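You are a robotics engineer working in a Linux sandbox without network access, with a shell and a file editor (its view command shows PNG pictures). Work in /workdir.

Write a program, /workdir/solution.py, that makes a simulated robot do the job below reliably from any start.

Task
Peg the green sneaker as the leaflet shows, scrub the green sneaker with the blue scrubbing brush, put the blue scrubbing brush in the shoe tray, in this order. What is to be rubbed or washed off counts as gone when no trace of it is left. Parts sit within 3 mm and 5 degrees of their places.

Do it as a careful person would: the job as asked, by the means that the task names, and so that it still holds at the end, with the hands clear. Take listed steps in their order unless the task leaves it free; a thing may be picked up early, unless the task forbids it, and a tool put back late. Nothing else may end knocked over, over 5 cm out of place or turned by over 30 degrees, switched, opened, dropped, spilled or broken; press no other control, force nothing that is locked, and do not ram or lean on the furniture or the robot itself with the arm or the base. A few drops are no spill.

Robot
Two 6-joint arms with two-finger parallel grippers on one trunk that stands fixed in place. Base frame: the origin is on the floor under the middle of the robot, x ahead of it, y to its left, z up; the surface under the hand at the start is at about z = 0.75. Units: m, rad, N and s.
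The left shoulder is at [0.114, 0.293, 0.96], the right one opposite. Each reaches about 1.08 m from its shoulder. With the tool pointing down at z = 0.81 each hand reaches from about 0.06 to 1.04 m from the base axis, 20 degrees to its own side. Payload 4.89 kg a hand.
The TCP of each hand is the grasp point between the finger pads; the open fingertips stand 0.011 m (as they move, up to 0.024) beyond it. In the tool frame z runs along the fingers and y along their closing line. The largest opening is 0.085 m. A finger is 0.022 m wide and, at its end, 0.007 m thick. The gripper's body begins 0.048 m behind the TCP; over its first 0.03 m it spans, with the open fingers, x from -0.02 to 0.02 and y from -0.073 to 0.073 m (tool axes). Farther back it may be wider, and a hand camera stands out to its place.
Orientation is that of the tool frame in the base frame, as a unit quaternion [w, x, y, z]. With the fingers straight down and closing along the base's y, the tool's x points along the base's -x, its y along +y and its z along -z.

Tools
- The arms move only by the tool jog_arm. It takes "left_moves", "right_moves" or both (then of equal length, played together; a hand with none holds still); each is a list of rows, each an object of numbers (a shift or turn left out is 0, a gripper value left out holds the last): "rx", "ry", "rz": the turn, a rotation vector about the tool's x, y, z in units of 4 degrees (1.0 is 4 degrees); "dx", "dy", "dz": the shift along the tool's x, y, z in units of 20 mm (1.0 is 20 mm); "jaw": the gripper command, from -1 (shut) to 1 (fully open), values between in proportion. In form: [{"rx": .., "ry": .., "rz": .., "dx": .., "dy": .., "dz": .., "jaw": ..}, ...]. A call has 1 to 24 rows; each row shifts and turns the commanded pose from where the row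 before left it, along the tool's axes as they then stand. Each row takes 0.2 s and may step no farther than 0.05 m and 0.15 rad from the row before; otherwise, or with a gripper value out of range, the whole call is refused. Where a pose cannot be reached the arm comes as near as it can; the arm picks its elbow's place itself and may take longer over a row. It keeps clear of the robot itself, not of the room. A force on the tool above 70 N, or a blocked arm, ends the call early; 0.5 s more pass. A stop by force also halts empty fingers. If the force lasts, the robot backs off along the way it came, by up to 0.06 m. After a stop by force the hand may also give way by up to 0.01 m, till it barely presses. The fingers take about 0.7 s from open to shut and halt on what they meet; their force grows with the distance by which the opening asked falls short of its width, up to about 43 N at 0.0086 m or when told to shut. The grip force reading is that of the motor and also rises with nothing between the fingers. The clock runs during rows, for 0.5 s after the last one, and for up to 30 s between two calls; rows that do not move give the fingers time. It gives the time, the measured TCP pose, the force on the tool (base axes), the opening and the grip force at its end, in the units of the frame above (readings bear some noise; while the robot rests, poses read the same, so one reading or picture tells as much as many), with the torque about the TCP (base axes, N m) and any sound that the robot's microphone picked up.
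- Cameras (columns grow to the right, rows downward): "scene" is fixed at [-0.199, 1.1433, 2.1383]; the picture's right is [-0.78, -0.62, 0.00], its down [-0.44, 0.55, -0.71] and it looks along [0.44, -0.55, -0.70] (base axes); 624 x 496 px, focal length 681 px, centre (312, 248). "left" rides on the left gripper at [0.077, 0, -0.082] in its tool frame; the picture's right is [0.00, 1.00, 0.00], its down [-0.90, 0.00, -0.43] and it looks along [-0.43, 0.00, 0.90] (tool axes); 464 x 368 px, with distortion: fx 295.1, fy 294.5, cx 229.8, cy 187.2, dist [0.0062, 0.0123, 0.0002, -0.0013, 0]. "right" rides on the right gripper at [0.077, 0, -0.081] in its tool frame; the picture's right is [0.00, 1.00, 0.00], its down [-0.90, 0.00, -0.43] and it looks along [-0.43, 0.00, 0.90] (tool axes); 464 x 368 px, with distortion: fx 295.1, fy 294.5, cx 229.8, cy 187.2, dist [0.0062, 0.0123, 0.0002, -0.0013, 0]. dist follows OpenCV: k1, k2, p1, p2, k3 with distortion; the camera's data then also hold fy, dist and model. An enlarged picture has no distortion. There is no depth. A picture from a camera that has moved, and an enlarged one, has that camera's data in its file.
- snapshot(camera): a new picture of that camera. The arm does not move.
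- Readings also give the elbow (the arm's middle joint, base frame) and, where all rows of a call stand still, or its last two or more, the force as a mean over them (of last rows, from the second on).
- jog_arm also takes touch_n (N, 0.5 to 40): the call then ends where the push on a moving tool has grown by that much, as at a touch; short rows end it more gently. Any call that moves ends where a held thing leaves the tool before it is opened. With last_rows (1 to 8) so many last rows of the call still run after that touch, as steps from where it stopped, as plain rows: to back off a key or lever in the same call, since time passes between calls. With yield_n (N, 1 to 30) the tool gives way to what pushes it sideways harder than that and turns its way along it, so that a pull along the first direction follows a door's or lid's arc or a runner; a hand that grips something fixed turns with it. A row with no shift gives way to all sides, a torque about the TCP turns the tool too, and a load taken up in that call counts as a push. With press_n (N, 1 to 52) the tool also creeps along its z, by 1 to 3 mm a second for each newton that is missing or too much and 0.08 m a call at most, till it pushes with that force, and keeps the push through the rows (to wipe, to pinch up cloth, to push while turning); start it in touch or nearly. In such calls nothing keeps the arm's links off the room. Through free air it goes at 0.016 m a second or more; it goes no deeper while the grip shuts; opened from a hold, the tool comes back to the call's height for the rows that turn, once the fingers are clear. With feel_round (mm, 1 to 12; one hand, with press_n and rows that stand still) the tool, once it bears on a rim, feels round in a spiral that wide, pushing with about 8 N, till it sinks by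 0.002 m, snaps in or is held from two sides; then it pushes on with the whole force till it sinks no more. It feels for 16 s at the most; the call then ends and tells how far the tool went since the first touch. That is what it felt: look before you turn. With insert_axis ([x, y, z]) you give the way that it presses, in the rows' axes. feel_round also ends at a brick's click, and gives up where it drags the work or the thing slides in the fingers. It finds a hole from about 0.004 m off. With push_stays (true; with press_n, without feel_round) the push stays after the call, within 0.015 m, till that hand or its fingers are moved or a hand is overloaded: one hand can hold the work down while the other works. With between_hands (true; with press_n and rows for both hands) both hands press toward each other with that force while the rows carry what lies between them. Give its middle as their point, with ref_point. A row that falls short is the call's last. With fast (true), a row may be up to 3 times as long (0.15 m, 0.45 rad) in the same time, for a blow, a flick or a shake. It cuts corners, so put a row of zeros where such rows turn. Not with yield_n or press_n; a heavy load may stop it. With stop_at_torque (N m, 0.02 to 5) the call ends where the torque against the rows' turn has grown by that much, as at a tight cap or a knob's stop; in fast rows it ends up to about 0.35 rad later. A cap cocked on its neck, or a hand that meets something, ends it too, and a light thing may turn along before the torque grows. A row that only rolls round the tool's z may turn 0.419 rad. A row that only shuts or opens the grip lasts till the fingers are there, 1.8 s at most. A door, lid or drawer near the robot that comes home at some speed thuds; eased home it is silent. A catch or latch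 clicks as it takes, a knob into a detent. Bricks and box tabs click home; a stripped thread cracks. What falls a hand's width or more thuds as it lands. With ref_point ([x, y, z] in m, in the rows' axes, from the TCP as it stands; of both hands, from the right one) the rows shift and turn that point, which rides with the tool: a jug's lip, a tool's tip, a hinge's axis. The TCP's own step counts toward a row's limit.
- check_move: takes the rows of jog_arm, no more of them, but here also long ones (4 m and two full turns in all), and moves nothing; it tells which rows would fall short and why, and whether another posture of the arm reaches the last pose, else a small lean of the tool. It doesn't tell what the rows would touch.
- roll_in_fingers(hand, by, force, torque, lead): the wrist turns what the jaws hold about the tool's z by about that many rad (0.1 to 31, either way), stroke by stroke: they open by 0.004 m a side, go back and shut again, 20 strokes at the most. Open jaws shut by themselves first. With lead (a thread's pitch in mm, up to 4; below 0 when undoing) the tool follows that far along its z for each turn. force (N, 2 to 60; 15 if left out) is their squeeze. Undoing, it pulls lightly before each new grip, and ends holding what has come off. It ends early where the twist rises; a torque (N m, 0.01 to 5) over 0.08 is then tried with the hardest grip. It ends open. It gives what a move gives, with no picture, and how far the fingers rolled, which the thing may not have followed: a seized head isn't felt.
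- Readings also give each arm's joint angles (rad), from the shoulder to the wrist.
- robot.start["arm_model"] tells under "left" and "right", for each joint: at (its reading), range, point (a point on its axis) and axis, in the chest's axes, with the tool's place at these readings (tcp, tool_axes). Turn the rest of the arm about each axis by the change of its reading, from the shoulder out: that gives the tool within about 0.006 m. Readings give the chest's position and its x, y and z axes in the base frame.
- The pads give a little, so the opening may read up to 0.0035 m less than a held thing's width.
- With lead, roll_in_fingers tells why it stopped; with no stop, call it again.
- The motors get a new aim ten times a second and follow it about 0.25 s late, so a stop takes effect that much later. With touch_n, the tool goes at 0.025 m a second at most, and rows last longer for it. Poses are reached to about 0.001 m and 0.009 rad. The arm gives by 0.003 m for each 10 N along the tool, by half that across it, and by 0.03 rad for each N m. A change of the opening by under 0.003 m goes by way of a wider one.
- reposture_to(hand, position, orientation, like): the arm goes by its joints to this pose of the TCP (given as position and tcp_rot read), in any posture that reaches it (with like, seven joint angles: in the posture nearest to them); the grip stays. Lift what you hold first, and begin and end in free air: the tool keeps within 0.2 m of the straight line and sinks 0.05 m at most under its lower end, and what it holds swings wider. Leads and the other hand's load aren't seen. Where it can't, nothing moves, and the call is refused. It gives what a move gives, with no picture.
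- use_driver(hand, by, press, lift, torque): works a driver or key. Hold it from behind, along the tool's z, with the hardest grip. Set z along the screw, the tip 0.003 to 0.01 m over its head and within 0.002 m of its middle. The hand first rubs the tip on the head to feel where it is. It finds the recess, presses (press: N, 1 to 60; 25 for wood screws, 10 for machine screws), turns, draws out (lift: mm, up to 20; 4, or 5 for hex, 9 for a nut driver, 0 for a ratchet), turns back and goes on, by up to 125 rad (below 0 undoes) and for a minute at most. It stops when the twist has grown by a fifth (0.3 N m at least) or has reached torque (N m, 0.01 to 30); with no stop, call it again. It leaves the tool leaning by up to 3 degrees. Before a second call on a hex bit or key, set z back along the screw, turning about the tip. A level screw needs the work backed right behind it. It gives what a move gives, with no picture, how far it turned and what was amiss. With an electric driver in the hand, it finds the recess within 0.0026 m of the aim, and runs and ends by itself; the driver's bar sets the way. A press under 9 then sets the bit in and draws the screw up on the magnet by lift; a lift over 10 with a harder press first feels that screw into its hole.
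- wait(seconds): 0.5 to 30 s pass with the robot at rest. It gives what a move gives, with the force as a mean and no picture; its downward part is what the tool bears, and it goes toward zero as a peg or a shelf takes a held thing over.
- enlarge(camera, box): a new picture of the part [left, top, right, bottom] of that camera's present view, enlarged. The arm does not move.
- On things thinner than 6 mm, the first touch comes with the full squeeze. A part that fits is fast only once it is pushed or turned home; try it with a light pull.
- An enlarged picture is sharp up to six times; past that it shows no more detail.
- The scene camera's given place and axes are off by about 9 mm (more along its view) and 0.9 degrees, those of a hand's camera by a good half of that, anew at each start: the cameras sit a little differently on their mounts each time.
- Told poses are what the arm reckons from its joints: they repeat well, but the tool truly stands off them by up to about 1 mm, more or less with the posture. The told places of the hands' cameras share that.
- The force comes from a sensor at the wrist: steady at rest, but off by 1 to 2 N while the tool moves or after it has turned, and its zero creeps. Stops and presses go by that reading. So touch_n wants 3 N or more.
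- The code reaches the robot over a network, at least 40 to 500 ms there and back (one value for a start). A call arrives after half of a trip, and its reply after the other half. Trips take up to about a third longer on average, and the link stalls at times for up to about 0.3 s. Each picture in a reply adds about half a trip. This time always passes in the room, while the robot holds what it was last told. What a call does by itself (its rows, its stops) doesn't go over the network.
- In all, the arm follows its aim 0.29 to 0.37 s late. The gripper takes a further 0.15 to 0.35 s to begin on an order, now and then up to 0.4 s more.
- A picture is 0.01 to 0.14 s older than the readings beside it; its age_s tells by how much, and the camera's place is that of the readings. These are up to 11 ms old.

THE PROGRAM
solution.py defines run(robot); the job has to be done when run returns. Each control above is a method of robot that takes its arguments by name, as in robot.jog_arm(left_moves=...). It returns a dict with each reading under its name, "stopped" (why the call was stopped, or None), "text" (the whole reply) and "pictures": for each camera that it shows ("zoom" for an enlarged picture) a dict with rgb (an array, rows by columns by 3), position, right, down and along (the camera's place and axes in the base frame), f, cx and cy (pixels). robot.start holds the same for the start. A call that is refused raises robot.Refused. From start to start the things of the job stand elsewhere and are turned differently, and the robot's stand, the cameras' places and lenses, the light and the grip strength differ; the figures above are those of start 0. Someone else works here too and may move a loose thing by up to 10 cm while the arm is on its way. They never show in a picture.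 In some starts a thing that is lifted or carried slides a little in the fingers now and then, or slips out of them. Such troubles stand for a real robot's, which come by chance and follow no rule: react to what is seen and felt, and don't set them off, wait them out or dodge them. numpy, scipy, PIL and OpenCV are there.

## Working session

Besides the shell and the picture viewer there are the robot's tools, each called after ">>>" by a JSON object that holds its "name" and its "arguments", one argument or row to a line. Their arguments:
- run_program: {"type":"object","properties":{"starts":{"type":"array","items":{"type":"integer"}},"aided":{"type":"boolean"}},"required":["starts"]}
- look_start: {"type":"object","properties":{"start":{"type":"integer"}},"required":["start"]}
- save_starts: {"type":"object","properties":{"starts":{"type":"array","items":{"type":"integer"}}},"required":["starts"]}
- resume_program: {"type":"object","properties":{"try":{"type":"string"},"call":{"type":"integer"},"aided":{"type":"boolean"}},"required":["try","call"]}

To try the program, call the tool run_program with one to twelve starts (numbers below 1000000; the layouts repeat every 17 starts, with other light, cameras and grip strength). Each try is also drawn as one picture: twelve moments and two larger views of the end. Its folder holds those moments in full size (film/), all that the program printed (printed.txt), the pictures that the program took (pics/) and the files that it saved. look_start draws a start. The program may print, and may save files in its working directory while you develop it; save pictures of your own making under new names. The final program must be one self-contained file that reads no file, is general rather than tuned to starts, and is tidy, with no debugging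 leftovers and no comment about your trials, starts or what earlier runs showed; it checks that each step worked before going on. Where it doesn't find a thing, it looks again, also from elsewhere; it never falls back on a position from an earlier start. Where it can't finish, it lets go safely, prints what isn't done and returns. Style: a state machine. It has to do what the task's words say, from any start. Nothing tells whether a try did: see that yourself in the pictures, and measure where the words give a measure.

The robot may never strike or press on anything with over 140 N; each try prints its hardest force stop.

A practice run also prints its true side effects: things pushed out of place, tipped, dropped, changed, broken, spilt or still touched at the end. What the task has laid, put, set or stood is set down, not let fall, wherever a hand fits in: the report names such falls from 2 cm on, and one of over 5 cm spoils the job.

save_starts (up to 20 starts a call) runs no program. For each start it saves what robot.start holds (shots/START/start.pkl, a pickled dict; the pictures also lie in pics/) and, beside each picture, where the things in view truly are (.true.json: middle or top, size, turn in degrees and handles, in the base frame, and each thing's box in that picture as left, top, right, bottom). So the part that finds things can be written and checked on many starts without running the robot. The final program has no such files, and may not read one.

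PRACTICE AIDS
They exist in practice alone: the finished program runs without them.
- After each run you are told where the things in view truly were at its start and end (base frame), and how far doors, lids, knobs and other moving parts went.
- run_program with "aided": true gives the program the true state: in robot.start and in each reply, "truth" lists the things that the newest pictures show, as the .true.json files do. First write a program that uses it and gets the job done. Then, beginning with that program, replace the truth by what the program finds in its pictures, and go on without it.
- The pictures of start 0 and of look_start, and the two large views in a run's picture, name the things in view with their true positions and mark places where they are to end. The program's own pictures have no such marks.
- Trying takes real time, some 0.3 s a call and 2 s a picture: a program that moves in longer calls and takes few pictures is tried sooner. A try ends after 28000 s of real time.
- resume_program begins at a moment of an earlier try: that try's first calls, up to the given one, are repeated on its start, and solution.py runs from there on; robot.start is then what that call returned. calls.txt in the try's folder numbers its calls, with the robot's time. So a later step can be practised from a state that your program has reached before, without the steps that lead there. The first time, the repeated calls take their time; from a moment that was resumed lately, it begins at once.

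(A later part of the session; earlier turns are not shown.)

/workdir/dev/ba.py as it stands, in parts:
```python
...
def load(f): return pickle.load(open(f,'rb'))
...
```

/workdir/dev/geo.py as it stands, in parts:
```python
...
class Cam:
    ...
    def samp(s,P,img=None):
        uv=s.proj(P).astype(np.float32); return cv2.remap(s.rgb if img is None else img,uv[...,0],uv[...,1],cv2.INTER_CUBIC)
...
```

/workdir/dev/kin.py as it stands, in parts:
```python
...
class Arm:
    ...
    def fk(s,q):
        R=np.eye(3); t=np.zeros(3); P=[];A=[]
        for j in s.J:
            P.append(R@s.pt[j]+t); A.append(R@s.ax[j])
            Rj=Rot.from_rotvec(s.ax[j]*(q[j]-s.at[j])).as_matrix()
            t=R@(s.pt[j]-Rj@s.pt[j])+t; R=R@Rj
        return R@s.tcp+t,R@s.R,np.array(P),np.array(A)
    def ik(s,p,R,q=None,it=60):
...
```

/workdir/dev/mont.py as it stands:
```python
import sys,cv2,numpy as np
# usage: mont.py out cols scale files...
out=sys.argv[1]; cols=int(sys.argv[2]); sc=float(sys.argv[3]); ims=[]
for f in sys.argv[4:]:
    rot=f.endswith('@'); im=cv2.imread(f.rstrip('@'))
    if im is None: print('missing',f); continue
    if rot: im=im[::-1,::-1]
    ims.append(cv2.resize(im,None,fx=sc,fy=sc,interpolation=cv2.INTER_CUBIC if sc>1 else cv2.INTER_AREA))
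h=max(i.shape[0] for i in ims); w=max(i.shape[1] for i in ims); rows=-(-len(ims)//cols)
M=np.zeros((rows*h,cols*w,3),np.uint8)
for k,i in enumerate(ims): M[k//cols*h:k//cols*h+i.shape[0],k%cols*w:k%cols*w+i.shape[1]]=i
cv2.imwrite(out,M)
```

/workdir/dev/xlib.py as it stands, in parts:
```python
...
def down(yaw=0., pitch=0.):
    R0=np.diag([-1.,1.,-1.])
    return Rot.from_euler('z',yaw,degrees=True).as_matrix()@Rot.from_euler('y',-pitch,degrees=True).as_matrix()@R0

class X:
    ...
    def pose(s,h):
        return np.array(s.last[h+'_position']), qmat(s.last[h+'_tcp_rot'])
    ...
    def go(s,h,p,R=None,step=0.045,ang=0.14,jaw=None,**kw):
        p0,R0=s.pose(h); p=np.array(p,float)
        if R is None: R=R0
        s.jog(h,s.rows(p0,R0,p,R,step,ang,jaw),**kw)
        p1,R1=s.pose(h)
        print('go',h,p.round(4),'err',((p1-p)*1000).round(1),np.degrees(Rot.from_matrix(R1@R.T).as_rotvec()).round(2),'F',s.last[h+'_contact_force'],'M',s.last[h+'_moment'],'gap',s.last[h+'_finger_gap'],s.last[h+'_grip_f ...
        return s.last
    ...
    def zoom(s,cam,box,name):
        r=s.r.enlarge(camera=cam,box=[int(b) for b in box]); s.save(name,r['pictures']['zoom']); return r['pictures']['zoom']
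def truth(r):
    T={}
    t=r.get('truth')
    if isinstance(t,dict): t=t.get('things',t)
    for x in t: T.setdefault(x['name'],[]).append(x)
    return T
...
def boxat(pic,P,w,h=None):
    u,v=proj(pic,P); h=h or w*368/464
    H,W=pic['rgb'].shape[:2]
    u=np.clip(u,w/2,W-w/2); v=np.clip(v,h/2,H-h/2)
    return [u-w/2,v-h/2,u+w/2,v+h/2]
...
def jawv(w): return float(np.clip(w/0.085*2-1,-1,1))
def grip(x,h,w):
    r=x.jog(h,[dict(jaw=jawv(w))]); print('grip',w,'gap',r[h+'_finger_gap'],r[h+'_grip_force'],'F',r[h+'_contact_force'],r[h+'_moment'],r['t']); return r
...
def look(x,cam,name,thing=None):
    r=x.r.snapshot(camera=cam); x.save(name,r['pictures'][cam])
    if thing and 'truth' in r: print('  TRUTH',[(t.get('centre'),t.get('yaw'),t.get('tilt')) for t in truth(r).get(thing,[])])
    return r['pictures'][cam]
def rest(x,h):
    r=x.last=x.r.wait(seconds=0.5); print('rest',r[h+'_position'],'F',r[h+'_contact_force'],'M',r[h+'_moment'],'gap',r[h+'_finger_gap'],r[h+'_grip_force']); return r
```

>>> {"name": "resume_program", "arguments": {
  "try": "runs/006_start0",
  "call": 53,
  "aided": true
}}

```text
start 0: the program ran to its end; ended at 101 s after 29 calls; force stops 0; side effects: none; picture: runs/007_start0/film.png
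truly, at the start (base frame, m): scrubbing cradle middle [0.615, 0.115, 0.779], turned -90.0 degrees; rest bar middle [0.789, 0.208, 0.763], turned 5.0 degrees; rest bar middle [0.842, 0.213, 0.763], turned 5.0 degrees; holding peg middle [0.888, 0.283, 0.802], turned -85.0 degrees; holding peg middle [0.894, 0.218, 0.802], turned -85.0 degrees; holding peg middle [0.9, 0.153, 0.802], turned -85.0 degrees; green sneaker middle [0.66, 0.446, 0.804], turned 0.0 degrees; blue scrubbing brush middle [0.575, -0.393, 0.765], turned -106.0 degrees; new stud middle [0.578, 0.623, 0.776], turned -90.0 degrees; shoe tray middle [0.66, 0.445, 0.756], turned -90.0 degrees; new stud middle [0.632, 0.623, 0.776], turned -90.0 degrees; worn stud middle [0.593, 0.813, 0.91], turned -90.0 degrees; new stud middle [0.578, 0.677, 0.776], turned -90.0 degrees
truly, at the end (base frame, m): scrubbing cradle middle [0.615, 0.115, 0.779], turned -90.0 degrees; rest bar middle [0.615, 0.064, 0.763], turned 90.0 degrees; rest bar middle [0.615, 0.215, 0.763], turned 90.0 degrees; holding peg middle [0.889, 0.283, 0.802], turned -85.0 degrees; holding peg middle [0.895, 0.218, 0.802], turned -85.0 degrees; holding peg middle [0.901, 0.153, 0.802], turned -85.0 degrees; green sneaker middle [0.61, 0.124, 0.822], turned -88.0 degrees; blue scrubbing brush middle [0.575, -0.393, 0.765], turned -106.0 degrees; shoe tray top [0.659, 0.446, 0.754], turned -90.0 degrees; black-bristled shoe brush middle [0.781, 0.02, 0.768], turned -108.0 degrees; soap pump middle [0.699, -0.498, 0.912], slid to -0.0 (shut 0.0, open 0.01); pump top middle [0.698, -0.494, 0.823], turned -90.0 degrees; peg board middle [0.843, 0.213, 0.763], turned -85.0 degrees; right red sneaker middle [0.735, -0.246, 0.801], turned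 -41.0 degrees; brass wire brush middle [0.772, -0.151, 0.76], turned -83.0 degrees; soap pump bottle middle [0.698, -0.494, 0.813], turned -90.0 degrees
truly, parts that move: soap pump slides from 0 (shut) to 10 (open) mm: -0 at the start, -0 to -0 on the way, -0 at the end
gap 0.0851 0.1 t 67.8 []
rest [0.72, 0.4021, 0.8904] F [-0.2, -0.2, 0.1] M [0.03, -0.02, -0.01] gap 0.0851 0.0
  TRUTH [([0.66, 0.446, 0.804], 0.0, 89)]
STOP stopped in row 8 (left hand): the force on the tool changed by as much as was asked; the commanded pose now lies on the row's line, as far along as the tool got
go left [0.72  0.402 0.812] err [ 0.8 -0.2  6.7] [0.11 0.23 0.  ] F [0.4, -1.2, 0.1] M [0.05, 0.01, 0.03] gap 0.0851 0.7 t 72.9 []
rest [0.7207, 0.402, 0.8189] F [0.5, -0.9, -0.1] M [0.07, 0.05, 0.01] gap 0.0851 0.4
  TRUTH [([0.66, 0.446, 0.804], 0.0, 89)]
grip 0 gap 0.0739 41.9 F [2.5, 0.9, 7.3] [0.38, 0.08, -0.04] 76.3
rest [0.7216, 0.4024, 0.8226] F [2.3, 1.0, 7.1] M [0.36, 0.09, -0.05] gap 0.0739 41.4
  TRUTH [([0.658, 0.448, 0.803], 1.0, 91)]
go left [0.72   0.402  0.8526] err [-1.  -0.5 -4. ] [-1.03  0.   -0.11] F [0.0, -0.1, -4.8] M [-0.01, -0.31, 0.0] gap 0.0717 41.3 t 79.7 []
rest [0.719, 0.4016, 0.8487] F [-0.1, 0.0, -4.5] M [-0.04, -0.32, 0.0] gap 0.0717 41.5
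  TRUTH [([0.653, 0.444, 0.825], 3.0, 95)]
go left [0.72   0.402  0.9076] err [-0.2  0.4 -0.1] [ 0.11 -0.11  0.46] F [-0.3, 0.1, -4.7] M [-0.04, -0.35, -0.02] gap 0.0717 42.1 t 82.3 []
rest [0.7197, 0.4023, 0.9074] F [-0.1, 0.3, -4.8] M [-0.05, -0.33, -0.01] gap 0.0717 41.7
  TRUTH [([0.653, 0.445, 0.884], 3.0, 94)]
go left [0.568  0.055  0.9076] err [-2.1  0.5  0.2] [-0.24  0.4   0.08] F [2.1, 2.1, -4.9] M [-0.54, 0.37, -0.01] gap 0.0711 42.3 t 87.9 []
rest [0.566, 0.055, 0.9073] F [2.1, 1.8, -4.3] M [-0.5, 0.36, -0.01] gap 0.0711 41.8
  TRUTH [([0.61, 0.121, 0.884], -88.0, 94)]
STOP stopped in row 15 (left hand): the force on the tool changed by as much as was asked; the commanded pose now lies on the row's line, as far along as the tool got
go left [0.568  0.055  0.8326] err [ 0.6  0.9 12.6] [ 0.08 -0.24 -0.4 ] F [0.5, 0.2, -4.9] M [-0.26, -0.17, -0.26] gap 0.0711 41.5 t 92.7 []
rest [0.5687, 0.0554, 0.8454] F [1.6, 0.3, -4.5] M [-0.19, -0.08, -0.3] gap 0.0711 41.2
  TRUTH [([0.612, 0.122, 0.823], -88.0, 94)]
grip 0.085 gap 0.0848 0.0 F [0.0, -0.5, -0.3] [0.05, 0.0, -0.01] 95.3
rest [0.5687, 0.0554, 0.8454] F [0.0, -0.3, -0.3] M [0.04, 0.01, 0.0] gap 0.0848 0.0
go left [0.568 0.055 0.93 ] err [-0.2  0.6  0. ] [-0.16 -0.    0.16] F [0.2, -0.3, -0.6] M [0.05, 0.02, -0.01] gap 0.0848 0.0 t 98.1 []
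go left [0.6   0.115 1.03 ] err [ 0.3 -0.2 -0.3] [ 0.34  0.1  -0.03] F [-1.7, -1.9, 0.0] M [0.21, -0.28, -0.05] gap 0.0848 0.1 t 101.2 []
  TRUTH [([0.61, 0.124, 0.822], -88.0, 89)]
```

```bash
cd /workdir/runs/007*; pwd; head -c 1500 printed.txt; python3 ../../dev/mont.py ../../pics/a.png 3 0.9 b[0-8].png
```

```text
/workdir/runs/007_start0
go left [0.72  0.402 0.93 ] err [ 1.   1.1 -0.2] [-0.23  0.34 -0.11] F [-0.2, -0.3, 0.1] M [0.04, -0.03, 0.0] gap 0.0851 0.0 t 66.8 []
go left [0.72  0.402 0.89 ] err [-0.1  0.1  0.1] [ 0.34 -0.11 -0.11] F [0.0, 0.2, 0.6] M [0.0, -0.01, 0.0] gap 0.0851 0.1 t 67.8 []
rest [0.72, 0.4021, 0.8904] F [-0.2, -0.2, 0.1] M [0.03, -0.02, -0.01] gap 0.0851 0.0
  TRUTH [([0.66, 0.446, 0.804], 0.0, 89)]
STOP stopped in row 8 (left hand): the force on the tool changed by as much as was asked; the commanded pose now lies on the row's line, as far along as the tool got
go left [0.72  0.402 0.812] err [ 0.8 -0.2  6.7] [0.11 0.23 0.  ] F [0.4, -1.2, 0.1] M [0.05, 0.01, 0.03] gap 0.0851 0.7 t 72.9 []
rest [0.7207, 0.402, 0.8189] F [0.5, -0.9, -0.1] M [0.07, 0.05, 0.01] gap 0.0851 0.4
  TRUTH [([0.66, 0.446, 0.804], 0.0, 89)]
grip 0 gap 0.0739 41.9 F [2.5, 0.9, 7.3] [0.38, 0.08, -0.04] 76.3
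rest [0.7216, 0.4024, 0.8226] F [2.3, 1.0, 7.1] M [0.36, 0.09, -0.05] gap 0.0739 41.4
  TRUTH [([0.658, 0.448, 0.803], 1.0, 91)]
go left [0.72   0.402  0.8526] err [-1.  -0.5 -4. ] [-1.03  0.   -0.11] F [0.0, -0.1, -4.8] M [-0.01, -0.31, 0.0] gap 0.0717 41.3 t 79.7 []
rest [0.719, 0.4016, 0.8487] F [-0.1, 0.0, -4.5] M [-0.04, -0.32, 0.0] gap 0.0717 41.5
  TRUTH [([0.653, 0.444, 0.825], 3.0, 95)]
go left [0.72   0.402  0.9076] err [-0.2  0.4 -0.1] [ 0.11 -0.11  0.46] F [-0.3, 0.1, -4.7] M [-0.04, -0.35, -0.02] gap 0.0717 42.1 t 82.3 []
rest [0.7197, 0.4023, 0.9074] F [-0.1, 0.3, -4.8] M [-0.05, -0.33, -0.01] 
```

View /workdir/pics/a.png

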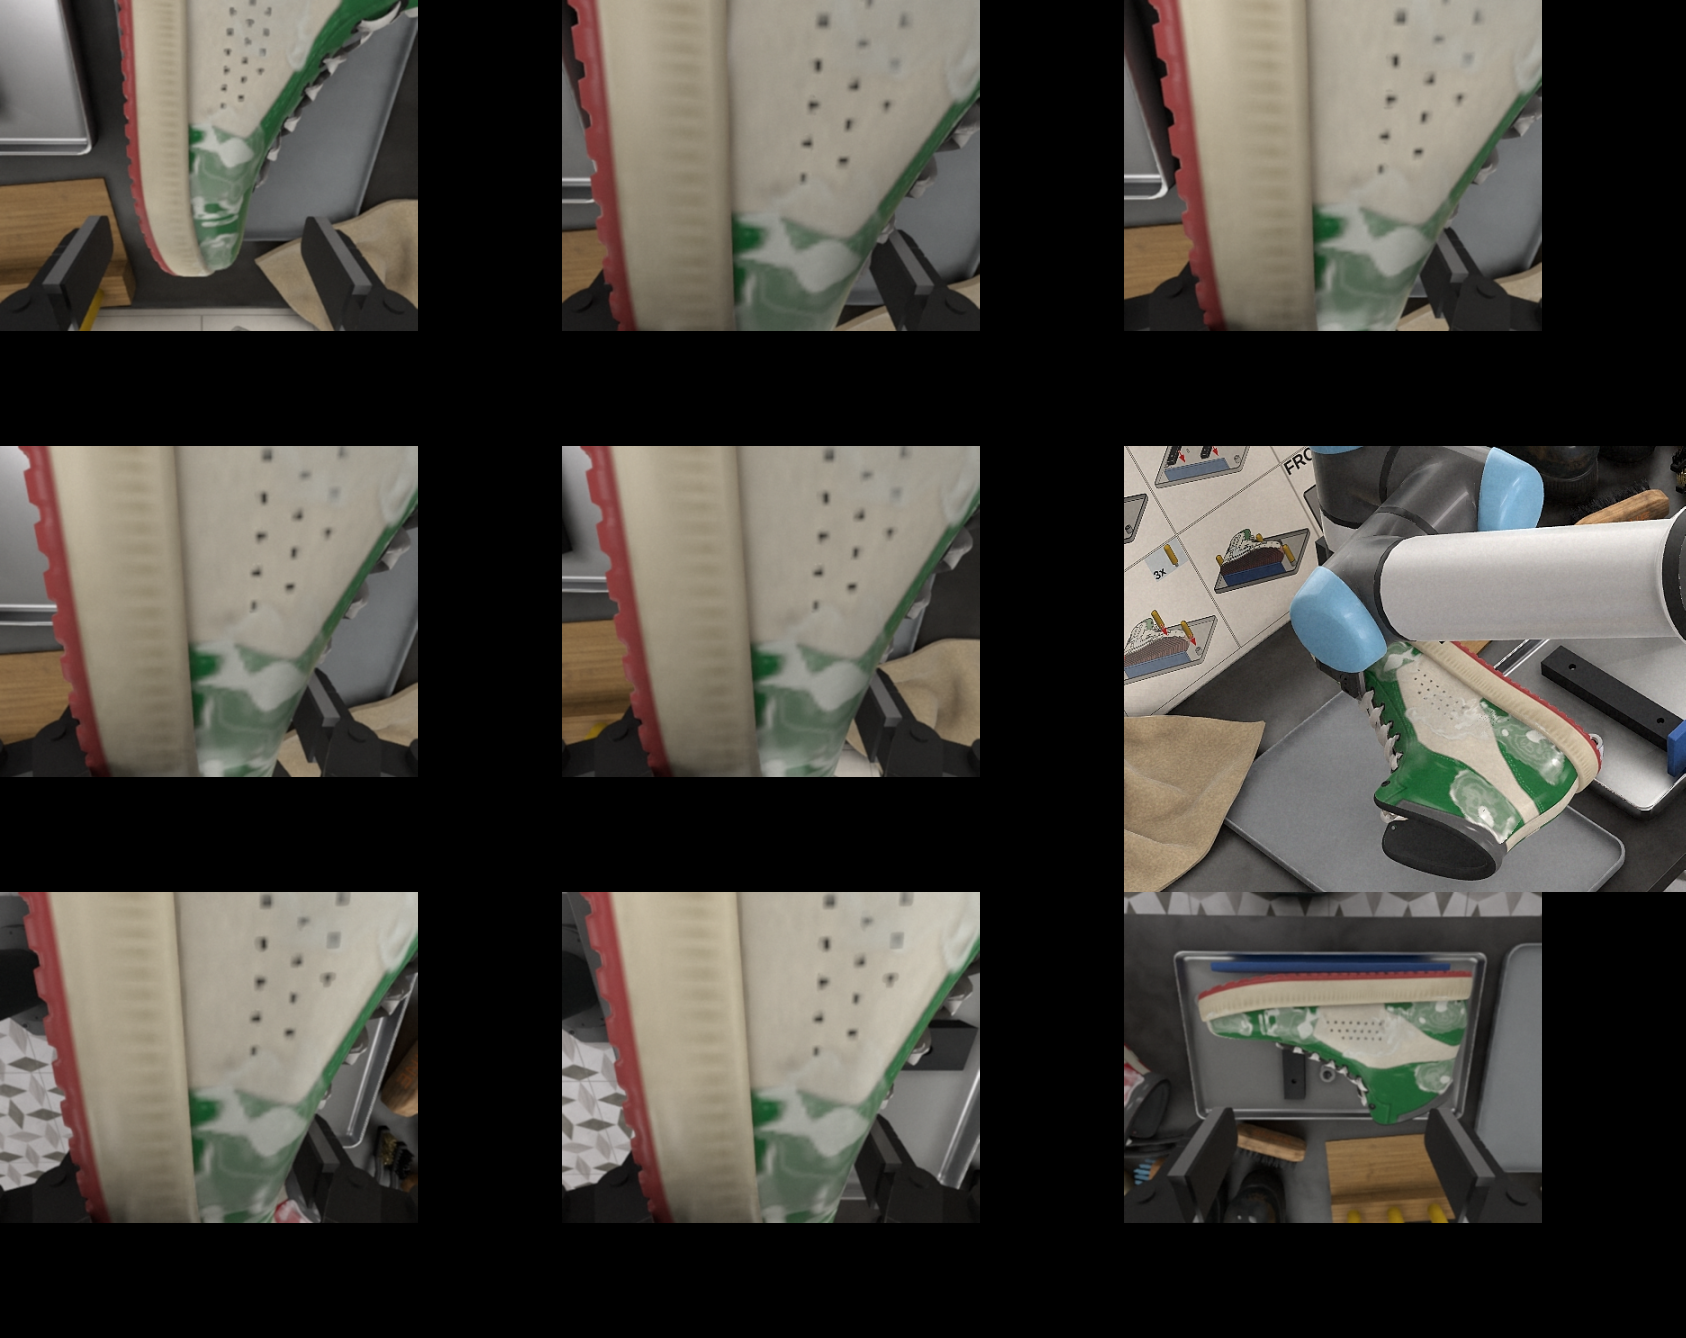

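```bash
cd /workdir; cat > dev/e1.py <<'EOF'
def run(robot):
    x=X(robot); h='left'; G='green sneaker'
    import io,contextlib
    def T():
        r=robot.snapshot(camera='left'); t=truth(r)[G][0]; return t['centre'],t['yaw'],t['tilt'],t['foot_top_z']
    x.go(h,[0.68,0.42,0.96],down(0),jaw=1.)
    for gx,gy,dyaw,roll in [(0.078,-0.045,0,0),(0.090,-0.046,0,0),(0.082,-0.045,-6,0),(0.082,-0.045,0,-6),(0.082,-0.045,0,5)]:
      with contextlib.redirect_stdout(io.StringIO()):
        t0=T(); a=np.radians(t0[1])
        c=np.array([t0[0][0]+gx*np.cos(a)-gy*np.sin(a),t0[0][1]+gx*np.sin(a)+gy*np.cos(a),0]); R=Rot.from_euler('x',roll,degrees=True).as_matrix()@down(t0[1]+dyaw)
        x.go(h,c+[0,0,0.90],R); x.go(h,c+[0,0,0.835],R,step=0.02)
        x.go(h,c+[0,0,0.805],R,step=0.005,touch_n=3); z0=x.pose(h)[0][2]
        x.go(h,c+[0,0,z0+0.002],R)
        r=grip(x,h,0); g1=(r['left_finger_gap'],r['left_contact_force']); t1=T()
        x.go(h,c+[0,0,z0+0.06],R,step=0.01); t2=T(); g2=x.last['left_finger_gap']; p2=x.pose(h)[0]-c
        x.last=robot.wait(seconds=5); t3=T(); g3=x.last['left_finger_gap']
        x.go(h,c+[0,0,z0+0.015],R,step=0.01); x.go(h,c+[0,0,z0-0.005],R,step=0.005,touch_n=4); z1=x.pose(h)[0][2]
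        grip(x,h,0.085); x.go(h,c+[0,0,0.92],R,step=0.02); t4=T()
      print('TRIAL',gx,dyaw,roll,'z0',z0,'z1',z1,'\n start',t0,'\n grip',t1,g1,'\n lift',t2,g2,p2.round(4),'\n later',t3,g3,'\n down',t4)
EOF
cat dev/xlib.py dev/e1.py > solution.py
```

```text
(no output)
```

>>> {"name": "resume_program", "arguments": {
  "try": "runs/006_start0",
  "call": 53,
  "aided": true
}}

```text
start 0: the program ran to its end; ended at 178 s after 81 calls; force stops 0; side effects: none; picture: runs/008_start0/film.png
truly, at the start (base frame, m): scrubbing cradle middle [0.615, 0.115, 0.779], turned -90.0 degrees; rest bar middle [0.789, 0.208, 0.763], turned 5.0 degrees; rest bar middle [0.842, 0.213, 0.763], turned 5.0 degrees; holding peg middle [0.888, 0.283, 0.802], turned -85.0 degrees; holding peg middle [0.894, 0.218, 0.802], turned -85.0 degrees; holding peg middle [0.9, 0.153, 0.802], turned -85.0 degrees; green sneaker middle [0.66, 0.446, 0.804], turned 0.0 degrees; blue scrubbing brush middle [0.575, -0.393, 0.765], turned -106.0 degrees; new stud middle [0.578, 0.623, 0.776], turned -90.0 degrees; shoe tray middle [0.66, 0.445, 0.756], turned -90.0 degrees; new stud middle [0.632, 0.623, 0.776], turned -90.0 degrees; worn stud middle [0.593, 0.813, 0.91], turned -90.0 degrees; new stud middle [0.578, 0.677, 0.776], turned -90.0 degrees
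truly, at the end (base frame, m): scrubbing cradle middle [0.615, 0.115, 0.779], turned -90.0 degrees; rest bar middle [0.615, 0.064, 0.763], turned 90.0 degrees; rest bar middle [0.615, 0.215, 0.763], turned 90.0 degrees; holding peg middle [0.889, 0.283, 0.802], turned -85.0 degrees; holding peg middle [0.895, 0.218, 0.802], turned -85.0 degrees; green sneaker middle [0.639, 0.447, 0.804], turned 1.0 degrees; blue scrubbing brush middle [0.575, -0.393, 0.765], turned -106.0 degrees; shoe tray middle [0.654, 0.452, 0.756], turned -88.0 degrees; new stud middle [0.632, 0.623, 0.776], turned -90.0 degrees; peg board middle [0.843, 0.213, 0.763], turned -85.0 degrees; beige rag middle [0.894, 0.591, 0.764], its own corners [[0.9, 0.616, 0.753], [1.025, 0.606, 0.771], [0.849, 0.453, 0.771], [0.793, 0.675, 0.753]], 58% lying open; new stud middle [0.578, 0.623, 0.776], turned -90.0 degrees; stud block middle [0.605, 0.65, 0.759], turned -90.0 degrees; new stud middle [0.632, 0.677, 0.776], turned -90.0 degrees; cradle leaflet middle [1.04, 0.33, 0.883], turned -90.0 degrees; new stud middle [0.578, 0.677, 0.776], turned -90.0 degrees
truly, parts that move: soap pump slides from 0 (shut) to 10 (open) mm: -0 at the start, -0 to -0 on the way, -0 at the end
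go left [0.68 0.42 0.96] err [0.5 1.2 0.3] [-0.23  0.11 -0.11] F [-0.1, -0.3, 0.0] M [0.03, -0.01, -0.01] gap 0.0851 0.1 t 66.8 []
TRIAL 0.078 0 0 z0 0.8161 z1 0.8205 
 start ([0.66, 0.446, 0.804], 0.0, 89, [0.734, 0.873]) 
 grip ([0.659, 0.448, 0.803], 0.0, 90, [0.737, 0.87]) (0.0736, [1.8, 0.2, 3.7]) 
 lift ([0.658, 0.448, 0.856], 0.0, 91, [0.787, 0.925]) 0.0736 [-3.000e-04  2.000e-04  8.741e-01] 
 later ([0.658, 0.448, 0.856], 0.0, 91, [0.786, 0.925]) 0.0736 
 down ([0.658, 0.448, 0.804], 0.0, 89, [0.734, 0.873])
TRIAL 0.09 0 0 z0 0.8124 z1 0.8262 
 start ([0.658, 0.448, 0.804], 0.0, 89, [0.734, 0.873]) 
 grip ([0.657, 0.451, 0.803], 0.0, 91, [0.737, 0.869]) (0.0708, [1.3, 0.3, 3.7]) 
 lift ([0.656, 0.446, 0.848], 2.0, 97, [0.773, 0.923]) 0.0661 [-6.000e-04  4.000e-04  8.704e-01] 
 later ([0.656, 0.446, 0.848], 2.0, 97, [0.773, 0.922]) 0.0661 
 down ([0.653, 0.444, 0.804], 1.0, 89, [0.734, 0.873])
TRIAL 0.082 -6 0 z0 0.8184 z1 0.8222 
 start ([0.653, 0.444, 0.804], 1.0, 89, [0.734, 0.873]) 
 grip ([0.653, 0.447, 0.803], 1.0, 90, [0.737, 0.87]) (0.0711, [-0.8, 0.1, 4.1]) 
 lift ([0.653, 0.448, 0.857], 1.0, 91, [0.789, 0.925]) 0.0711 [-1.000e-04  4.000e-04  8.766e-01] 
 later ([0.653, 0.448, 0.857], 1.0, 91, [0.788, 0.925]) 0.0711 
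 down ([0.652, 0.449, 0.804], 1.0, 89, [0.734, 0.873])
TRIAL 0.082 0 -6 z0 0.8169 z1 0.8241 
 start ([0.652, 0.449, 0.804], 1.0, 89, [0.734, 0.873]) 
 grip ([0.651, 0.451, 0.803], 1.0, 91, [0.737, 0.869]) (0.072, [1.3, 0.3, 5.7]) 
 lift ([0.649, 0.448, 0.85], 2.0, 94, [0.779, 0.921]) 0.07 [-1.300e-03  1.000e-04  8.738e-01] 
 later ([0.648, 0.445, 0.842], 4.0, 97, [0.764, 0.921]) 0.0664 
 down ([0.641, 0.445, 0.804], 0.0, 89, [0.734, 0.873])
TRIAL 0.082 0 5 z0 0.8145 z1 0.8179 
 start ([0.641, 0.445, 0.804], 0.0, 89, [0.734, 0.873]) 
 grip ([0.64, 0.447, 0.803], 1.0, 90, [0.736, 0.87]) (0.0708, [-0.9, 0.1, 4.1]) 
 lift ([0.64, 0.448, 0.858], 1.0, 90, [0.792, 0.925]) 0.0703 [-2.00e-04  1.00e-04  8.73e-01] 
 later ([0.64, 0.448, 0.858], 1.0, 90, [0.792, 0.925]) 0.0703 
 down ([0.639, 0.447, 0.804], 1.0, 89, [0.734, 0.873])
```

```bash
cd /workdir/dev; cat > t4.py <<'EOF'
from geo import *
c=Cam(load('/workdir/runs/004_start0/brush.pkl'),np.zeros(6)); c2=Cam(load('/workdir/runs/004_start0/brush2.pkl'),np.zeros(6))
a=np.radians(-106); e=np.array([np.cos(a),np.sin(a),0]); n=np.array([-e[1],e[0],0]); o=np.array([0.575,-0.393,0])
s,t=np.meshgrid(np.arange(-.13,.13,.0002),np.arange(.035,-.035,-.0002))
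A=c.samp(o+s[...,None]*e+t[...,None]*n+[0,0,0.76]); B=c2.samp(o+s[...,None]*e+(t[...,None]+0.765)*np.array([0,0,1.]))
M=np.vstack([A,B]).copy()
for k in range(-120,121,20): M[::4,(k+130)*5]=(255,255,0); cv2.putText(M,str(k),((k+130)*5,12),0,0.45,(255,255,0),1)
for k in range(25,700,50): M[k,::4]=(255,255,0)
cv2.imwrite('../pics/a.png',M[...,::-1])
EOF
python3 t4.py
cat > t5.py <<'EOF'
from kin import *
st=pickle.load(open('/workdir/shots/0/start.pkl','rb')); np.set_printoptions(precision=2,suppress=True,linewidth=150)
from scipy.spatial.transform import Slerp
def path(A,poses):
    q=A.at.copy(); p0,R0,_,_=A.fk(q); out=[]
    for p,R in poses:
        S=Slerp([0,1],Rot.from_matrix([R0,R])); worst=0; m5=9
        for t in np.linspace(0,1,15):
            q,e=A.ik(p0+(np.array(p)-p0)*t,S(t).as_matrix(),q); worst=max(worst,e); m5=min(m5,abs(np.sin(q[5])))
        p0,R0=np.array(p),R; P=A.fk(q)[2]; print('   ',q,'err %.4f sin5 %.2f'%(worst,m5),'wrist',P[3],P[4],P[5])
L=Arm(st,'left'); Rr=Arm(st,'right')
for pr,pl in ((65,65),(70,70),(75,75)):
  for sw in (0,):
    H=np.array([0.56,-0.05,0.98]); print(pr,pl)
    path(L,[((0.55,0.2,1.0),down(-90)),(H,down(-90,pl))])
    path(Rr,[((0.57,-0.4,0.78),down(74,40)),((0.57,-0.3,1.0),down(90,40)),(H,down(90,pr))])
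    path(Rr,[((0.57,-0.4,0.78),down(-90,40)),((0.57,-0.3,1.0),down(0,40)),((0.57,-0.3,1.0),down(90,40)),(H,down(90,pr))])
    path(L,[((0.55,0.2,1.0),down(90)),(H,down(90,-pl))])
    path(Rr,[((0.57,-0.4,0.78),down(-106,-40)),((0.57,-0.3,1.0),down(-90,-40)),(H,down(-90,-pr))])
EOF
python3 t5.py
```

```text
65 65
    [ 0.17  0.13  0.    1.81  1.93  1.57 -1.4 ] err 0.0000 sin5 1.00 wrist [0.47 0.34 1.24] [0.45 0.22 1.24] [0.55 0.2  1.14]
    [ 0.22  0.48  0.    1.95  2.87  0.49 -1.08] err 0.0000 sin5 0.47 wrist [0.5  0.31 1.04] [0.47 0.19 1.04] [0.56 0.08 1.04]
    [-0.55  0.47  0.    2.21  2.46  0.9  -1.92] err 0.0000 sin5 0.79 wrist [ 0.38 -0.61  0.99] [ 0.44 -0.5   0.99] [ 0.54 -0.49  0.89]
    [-0.34  0.1   0.    1.92  1.75  0.92 -2.  ] err 0.0000 sin5 0.79 wrist [ 0.44 -0.54  1.21] [ 0.48 -0.42  1.21] [ 0.57 -0.39  1.11]
    [ 0.03  0.33  0.    2.06  2.46  0.44 -1.49] err 0.0000 sin5 0.42 wrist [ 0.46 -0.4   1.08] [ 0.46 -0.27  1.08] [ 0.56 -0.18  1.04]
    [0.08 0.58 0.   2.06 2.57 2.27 1.68] err 0.0000 sin5 0.77 wrist [ 0.48 -0.38  0.97] [ 0.47 -0.25  0.97] [ 0.57 -0.31  0.89]
    [-0.04 -0.04  0.    2.35  3.01  1.55 -0.03] err 0.0000 sin5 0.77 wrist [ 0.33 -0.42  1.12] [ 0.34 -0.3   1.12] [ 0.48 -0.3   1.11]
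    [-0.34  0.1   0.    1.92  1.75  0.92 -2.  ] err 0.0000 sin5 0.77 wrist [ 0.44 -0.54  1.21] [ 0.48 -0.42  1.21] [ 0.57 -0.39  1.11]
    [ 0.03  0.33  0.    2.06  2.46  0.44 -1.49] err 0.0000 sin5 0.42 wrist [ 0.46 -0.4   1.08] [ 0.46 -0.27  1.08] [ 0.56 -0.18  1.04]
    [0.17 0.13 0.   1.81 1.93 1.57 1.74] err 0.0000 sin5 1.00 wrist [0.47 0.34 1.24] [0.45 0.22 1.24] [0.55 0.2  1.14]
    [0.22 0.48 0.   1.95 2.87 0.49 2.06] err 0.0000 sin5 0.47 wrist [0.5  0.31 1.04] [0.47 0.19 1.04] [0.56 0.08 1.04]
    [-0.55  0.47  0.    2.21  2.46  0.9   1.22] err 0.0000 sin5 0.79 wrist [ 0.38 -0.61  0.99] [ 0.44 -0.5   0.99] [ 0.54 -0.49  0.89]
    [-0.33  0.1   0.    1.92  1.75  0.92  1.14] err 0.0000 sin5 0.79 wrist [ 0.44 -0.54  1.21] [ 0.48 -0.42  1.21] [ 0.57 -0.39  1.11]
    [0.03 0.33 0.   2.06 2.46 0.44 1.65] err 0.0000 sin5 0.42 wrist [ 0.46 -0.4   1.08] [ 0.46 -0.27  1.08] [ 0.56 -0.18  1.04]
70 70
    [ 0.17  0.13  0.    1.81  1.93  1.57 -1.4 ] err 0.0000 sin5 1.00 wrist [0.47 0.34 1.24] [0.45 0.22 1.24] [0.55 0.2  1.14]
    [ 0.21  0.53  0.    1.96  3.01  0.4  -1.02] err 0.0001 sin5 0.39 wrist [0.5  0.32 1.01] [0.47 0.2  1.01] [0.56 0.08 1.03]
    [-0.55  0.47  0.    2.21  2.46  0.9  -1.92] err 0.0000 sin5 0.79 wrist [ 0.38 -0.61  0.99] [ 0.44 -0.5   0.99] [ 0.54 -0.49  0.89]
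    [-0.34  0.1   0.    1.92  1.75  0.92 -2.  ] err 0.0000 sin5 0.79 wrist [ 0.44 -0.54  1.21] [ 0.48 -0.42  1.21] [ 0.57 -0.39  1.11]
    [ 0.02  0.36  0.    2.08  2.49  0.35 -1.52] err 0.0000 sin5 0.34 wrist [ 0.46 -0.41  1.06] [ 0.46 -0.28  1.06] [ 0.56 -0.18  1.03]
    [0.08 0.58 0.   2.06 2.57 2.27 1.68] err 0.0000 sin5 0.77 wrist [ 0.48 -0.38  0.97] [ 0.47 -0.25  0.97] [ 0.57 -0.31  0.89]
    [-0.04 -0.04  0.    2.35  3.01  1.55 -0.03] err 0.0000 sin5 0.77 wrist [ 0.33 -0.42  1.12] [ 0.34 -0.3   1.12] [ 0.48 -0.3   1.11]
    [-0.34  0.1   0.    1.92  1.75  0.92 -2.  ] err 0.0000 sin5 0.77 wrist [ 0.44 -0.54  1.21] [ 0.48 -0.42  1.21] [ 0.57 -0.39  1.11]
    [ 0.02  0.36  0.    2.08  2.49  0.35 -1.52] err 0.0000 sin5 0.34 wrist [ 0.46 -0.41  1.06] [ 0.46 -0.28  1.06] [ 0.56 -0.18  1.03]
    [0.17 0.13 0.   1.81 1.93 1.57 1.74] err 0.0000 sin5 1.00 wrist [0.47 0.34 1.24] [0.45 0.22 1.24] [0.55 0.2  1.14]
    [0.21 0.53 0.   1.96 3.01 0.4  2.12] err 0.0001 sin5 0.39 wrist [0.5  0.32 1.01] [0.47 0.2  1.01] [0.56 0.08 1.03]
    [-0.55  0.47  0.    2.21  2.46  0.9   1.22] err 0.0000 sin5 0.79 wrist [ 0.38 -0.61  0.99] [ 0.44 -0.5   0.99] [ 0.54 -0.49  0.89]
    [-0.33  0.1   0.    1.92  1.75  0.92  1.14] err 0.0000 sin5 0.79 wrist [ 0.44 -0.54  1.21] [ 0.48 -0.42  1.21] [ 0.57 -0.39  1.11]
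    [0.02 0.36 0.   2.08 2.49 0.35 1.62] err 0.0000 sin5 0.34 wrist [ 0.46 -0.41  1.06] [ 0.46 -0.28  1.06] [ 0.56 -0.18  1.03]
75 75
    [ 0.17  0.13  0.    1.81  1.93  1.57 -1.4 ] err 0.0000 sin5 1.00 wrist [0.47 0.34 1.24] [0.45 0.22 1.24] [0.55 0.2  1.14]
    [ 0.2   0.6   0.    1.96  3.19  0.33 -0.91] err 0.0001 sin5 0.32 wrist [0.51 0.32 0.98] [0.48 0.2  0.98] [0.56 0.09 1.02]
    [-0.55  0.47  0.    2.21  2.46  0.9  -1.92] err 0.0000 sin5 0.79 wrist [ 0.38 -0.61  0.99] [ 0.44 -0.5   0.99] [ 0.54 -0.49  0.89]
    [-0.34  0.1   0.    1.92  1.75  0.92 -2.  ] err 0.0000 sin5 0.79 wrist [ 0.44 -0.54  1.21] [ 0.48 -0.42  1.21] [ 0.57 -0.39  1.11]
    [ 0.    0.39  0.    2.1   2.5   0.26 -1.56] err 0.0001 sin5 0.26 wrist [ 0.46 -0.41  1.04] [ 0.46 -0.28  1.04] [ 0.56 -0.19  1.02]
    [0.08 0.58 0.   2.06 2.57 2.27 1.68] err 0.0000 sin5 0.77 wrist [ 0.48 -0.38  0.97] [ 0.47 -0.25  0.97] [ 0.57 -0.31  0.89]
    [-0.04 -0.04  0.    2.35  3.01  1.55 -0.03] err 0.0000 sin5 0.77 wrist [ 0.33 -0.42  1.12] [ 0.34 -0.3   1.12] [ 0.48 -0.3   1.11]
    [-0.34  0.1   0.    1.92  1.75  0.92 -2.  ] err 0.0000 sin5 0.77 wrist [ 0.44 -0.54  1.21] [ 0.48 -0.42  1.21] [ 0.57 -0.39  1.11]
    [ 0.    0.39  0.    2.1   2.5   0.26 -1.56] err 0.0001 sin5 0.26 wrist [ 0.46 -0.41  1.04] [ 0.46 -0.28  1.04] [ 0.56 -0.19  1.02]
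    [0.17 0.13 0.   1.81 1.93 1.57 1.74] err 0.0000 sin5 1.00 wrist [0.47 0.34 1.24] [0.45 0.22 1.24] [0.55 0.2  1.14]
    [0.2  0.6  0.   1.96 3.19 0.33 2.23] err 0.0001 sin5 0.32 wrist [0.51 0.32 0.98] [0.48 0.2  0.98] [0.56 0.09 1.02]
    [-0.55  0.47  0.    2.21  2.46  0.9   1.22] err 0.0000 sin5 0.79 wrist [ 0.38 -0.61  0.99] [ 0.44 -0.5   0.99] [ 0.54 -0.49  0.89]
    [-0.33  0.1   0.    1.92  1.75  0.92  1.14] err 0.0000 sin5 0.79 wrist [ 0.44 -0.54  1.21] [ 0.48 -0.42  1.21] [ 0.57 -0.39  1.11]
    [0.   0.39 0.   2.1  2.5  0.26 1.59] err 0.0001 sin5 0.26 wrist [ 0.46 -0.41  1.04] [ 0.46 -0.28  1.04] [ 0.56 -0.19  1.02]
```

View /workdir/pics/a.png

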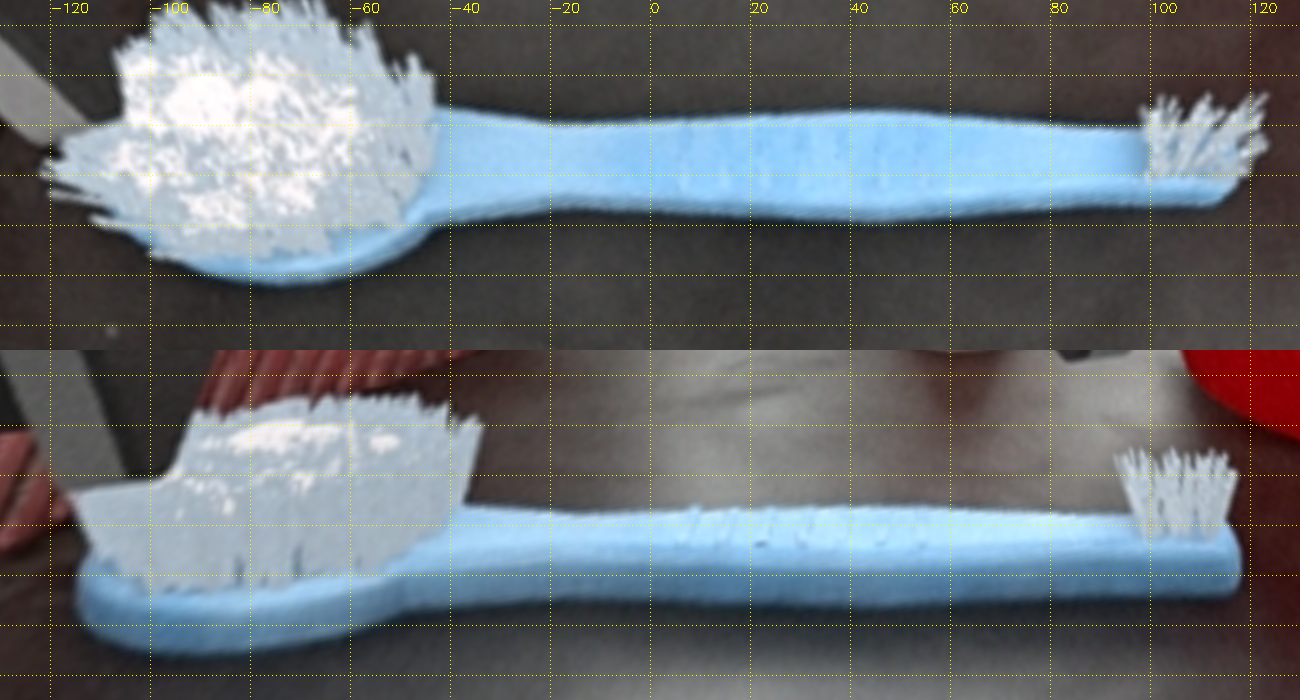

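```bash
cd /workdir/dev; python3 - <<'EOF'
src=open('t5.py').read().split('for pr,pl')[0]
exec(src)
for H in ([0.58,-0.30,1.0],[0.58,-0.40,1.0]):
  for pr,pl in ((90,90),(100,80)):
    print(H,pr,pl)
    path(L,[((0.55,0.0,1.05),down(90)),(H,down(90,-pl))])
    path(Rr,[((0.57,-0.4,0.78),down(74,0)),((0.57,-0.4,1.0),down(90,0)),(H,down(90,pr))])
print('horizontal brush')
H=[0.58,-0.35,1.0]; rx=lambda a:Rot.from_euler('x',a,degrees=True).as_matrix()
path(L,[((0.55,0.0,1.05),down(0)),(H,rx(-90)@down(0))])
path(Rr,[((0.57,-0.4,1.0),down(0)),(H,rx(90)@down(0))])
EOF
cd /workdir; cat > dev/e1.py <<'EOF'
def run(robot):
    x=X(robot); h='left'; G='green sneaker'
    import io,contextlib
    def T(n=G):
        r=robot.snapshot(camera='left'); t=truth(r)[n][0]; return t['centre'],t['yaw'],t['tilt'],t['foot_top_z']
    with contextlib.redirect_stdout(io.StringIO()):
        gx,gy=0.080,-0.045
        c=np.array([0.66+gx,0.446+gy,0]); R=Rot.from_euler('x',3,degrees=True).as_matrix()@down(-4)
        x.go(h,c+[0,0,0.95],R,jaw=1.); x.go(h,c+[0,0,0.835],R,step=0.02)
        x.go(h,c+[0,0,0.805],R,step=0.005,touch_n=3); z0=x.pose(h)[0][2]
        x.go(h,c+[0,0,z0+0.002],R); grip(x,h,0)
        x.go(h,c+[0,0,z0+0.085],R,step=0.015); t1=T()
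        R=Rot.from_euler('z',-90,degrees=True).as_matrix()@R; c=np.array([0.615-0.003+gy,0.115-gx,0])
        x.go(h,c+[0,0,z0+0.085],R,step=0.025,ang=0.1); t2=T()
        c[:2]+=np.array([0.612,0.115])-t2[0][:2]
        x.go(h,c+[0,0,z0+0.04],R,step=0.02)
        x.go(h,c+[0,0,z0+0.01],R,step=0.005,touch_n=4); z1=x.pose(h)[0][2]; t3=T()
        grip(x,h,0.085); x.go(h,c+[0,0,0.95],R,step=0.02); t4=T()
    print(z0,z1,t1,t2,t3,t4)
    for k,(peg,sock,y0,y1,pit) in enumerate([((0.889,0.283),(0.559,-0.051),-85,-90,0),((0.895,0.218),(0.660,0.1102),-85,-135,0),((0.901,0.153),(0.5918,0.2797),-60,-90,20)]):
      with contextlib.redirect_stdout(io.StringIO()):
        R=down(y0+(90 if k==1 else 0),pit); z=0.848
        x.go(h,[*peg,0.96],R,jaw=jawv(0.04)); x.go(h,[*peg,0.90],R); look(x,h,'p%d0'%k); x.go(h,[*peg,z],R,step=0.02); grip(x,h,0); g=x.last['left_finger_gap']
        x.go(h,[*peg,z+0.04],R,step=0.015); F=x.last['left_contact_force']; x.go(h,[*peg,0.99],R); look(x,h,'p%d1'%k)
        R=down(y1,pit); x.go(h,[*sock,0.99],R); x.go(h,[*sock,z+0.03],R,step=0.03); look(x,h,'p%d2'%k)
        x.go(h,[*sock,z-0.012],R,step=0.005,touch_n=5); p=x.pose(h)[0]; rest(x,h); F2=x.last['left_contact_force']
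        grip(x,h,0.032); x.go(h,[*sock,0.96],R,step=0.03)
      print(k,g,F,p,F2)
    x.go(h,[0.6,0.115,1.03],down(0,-10)); p=look(x,h,'p30'); x.zoom(h,boxat(p,[0.6,0.20,0.85],170),'p31'); x.zoom(h,boxat(p,[0.6,0.05,0.85],170),'p32')
EOF
cat dev/xlib.py dev/e1.py > solution.py
```

```text
[0.58, -0.3, 1.0] 90 90
    [0.5  0.35 0.   1.4  1.74 1.57 2.07] err 0.0000 sin5 1.00 wrist [0.52 0.16 1.29] [0.46 0.05 1.29] [0.55 0.   1.19]
    [0.55 1.13 0.   1.1  3.8  0.55 3.05] err 0.0261 sin5 0.51 wrist [0.65 0.05 0.9 ] [ 0.58 -0.06  0.9 ] [ 0.58 -0.16  1.  ]
    [-0.23  0.42  0.    2.13  2.55  1.57 -1.52] err 0.0000 sin5 1.00 wrist [ 0.44 -0.5   1.02] [ 0.47 -0.38  1.02] [ 0.57 -0.4   0.92]
    [-0.23  0.06  0.    1.88  1.94  1.57 -1.8 ] err 0.0000 sin5 1.00 wrist [ 0.44 -0.5   1.24] [ 0.47 -0.38  1.24] [ 0.57 -0.4   1.14]
    [-0.48  0.5   0.    1.71  0.64  0.48 -3.05] err 0.0260 sin5 0.47 wrist [ 0.52 -0.65  1.1 ] [ 0.58 -0.54  1.1 ] [ 0.58 -0.44  1.  ]
[0.58, -0.3, 1.0] 100 80
    [0.5  0.35 0.   1.4  1.74 1.57 2.07] err 0.0000 sin5 1.00 wrist [0.52 0.16 1.29] [0.46 0.05 1.29] [0.55 0.   1.19]
    [0.56 1.   0.   1.24 3.49 0.58 2.87] err 0.0000 sin5 0.55 wrist [0.62 0.06 0.95] [ 0.55 -0.04  0.95] [ 0.58 -0.16  1.02]
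    [-0.23  0.42  0.    2.13  2.55  1.57 -1.52] err 0.0000 sin5 1.00 wrist [ 0.44 -0.5   1.02] [ 0.47 -0.38  1.02] [ 0.57 -0.4   0.92]
    [-0.23  0.06  0.    1.88  1.94  1.57 -1.8 ] err 0.0000 sin5 1.00 wrist [ 0.44 -0.5   1.24] [ 0.47 -0.38  1.24] [ 0.57 -0.4   1.14]
    [-0.48  0.63  0.    1.64  0.33  0.51 -3.05] err 0.1227 sin5 0.48 wrist [ 0.55 -0.67  1.05] [ 0.61 -0.55  1.05] [ 0.58 -0.44  0.98]
[0.58, -0.4, 1.0] 90 90
    [0.5  0.35 0.   1.4  1.74 1.57 2.07] err 0.0000 sin5 1.00 wrist [0.52 0.16 1.29] [0.46 0.05 1.29] [0.55 0.   1.19]
    [0.67 1.32 0.   0.7  3.58 0.67 3.05] err 0.0262 sin5 0.60 wrist [ 0.66 -0.06  0.9 ] [ 0.58 -0.16  0.9 ] [ 0.58 -0.26  1.  ]
    [-0.23  0.42  0.    2.13  2.55  1.57 -1.52] err 0.0000 sin5 1.00 wrist [ 0.44 -0.5   1.02] [ 0.47 -0.38  1.02] [ 0.57 -0.4   0.92]
    [-0.23  0.06  0.    1.88  1.94  1.57 -1.8 ] err 0.0000 sin5 1.00 wrist [ 0.44 -0.5   1.24] [ 0.47 -0.38  1.24] [ 0.57 -0.4   1.14]
    [-0.64  0.56  0.    1.61  0.6   0.64 -3.05] err 0.0261 sin5 0.60 wrist [ 0.5  -0.74  1.1 ] [ 0.58 -0.64  1.1 ] [ 0.58 -0.54  1.  ]
[0.58, -0.4, 1.0] 100 80
    [0.5  0.35 0.   1.4  1.74 1.57 2.07] err 0.0000 sin5 1.00 wrist [0.52 0.16 1.29] [0.46 0.05 1.29] [0.55 0.   1.19]
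    [0.67 1.17 0.   0.87 3.34 0.69 2.93] err 0.0001 sin5 0.63 wrist [ 0.64 -0.05  0.95] [ 0.56 -0.14  0.95] [ 0.58 -0.26  1.02]
    [-0.23  0.42  0.    2.13  2.55  1.57 -1.52] err 0.0000 sin5 1.00 wrist [ 0.44 -0.5   1.02] [ 0.47 -0.38  1.02] [ 0.57 -0.4   0.92]
    [-0.23  0.06  0.    1.88  1.94  1.57 -1.8 ] err 0.0000 sin5 1.00 wrist [ 0.44 -0.5   1.24] [ 0.47 -0.38  1.24] [ 0.57 -0.4   1.14]
    [-0.64  0.67  0.    1.55  0.37  0.66 -3.05] err 0.0950 sin5 0.60 wrist [ 0.53 -0.76  1.05] [ 0.6  -0.66  1.05] [ 0.58 -0.54  0.98]
horizontal brush
    [0.5  0.35 0.   1.4  1.74 1.57 0.5 ] err 0.0000 sin5 1.00 wrist [0.52 0.16 1.29] [0.46 0.05 1.29] [ 0.55 -0.    1.19]
    [0.61 1.21 0.   0.93 3.71 0.61 1.57] err 0.0001 sin5 0.56 wrist [ 0.65 -0.    0.9 ] [ 0.58 -0.11  0.9 ] [ 0.58 -0.21  1.  ]
    [-0.23  0.06  0.    1.88  1.94  1.57 -0.23] err 0.0000 sin5 1.00 wrist [ 0.44 -0.5   1.24] [ 0.47 -0.38  1.24] [ 0.57 -0.4   1.14]
    [-0.57  0.52  0.    1.67  0.62  0.57 -1.57] err 0.0000 sin5 0.54 wrist [ 0.51 -0.7   1.1 ] [ 0.58 -0.59  1.1 ] [ 0.58 -0.49  1.  ]
```

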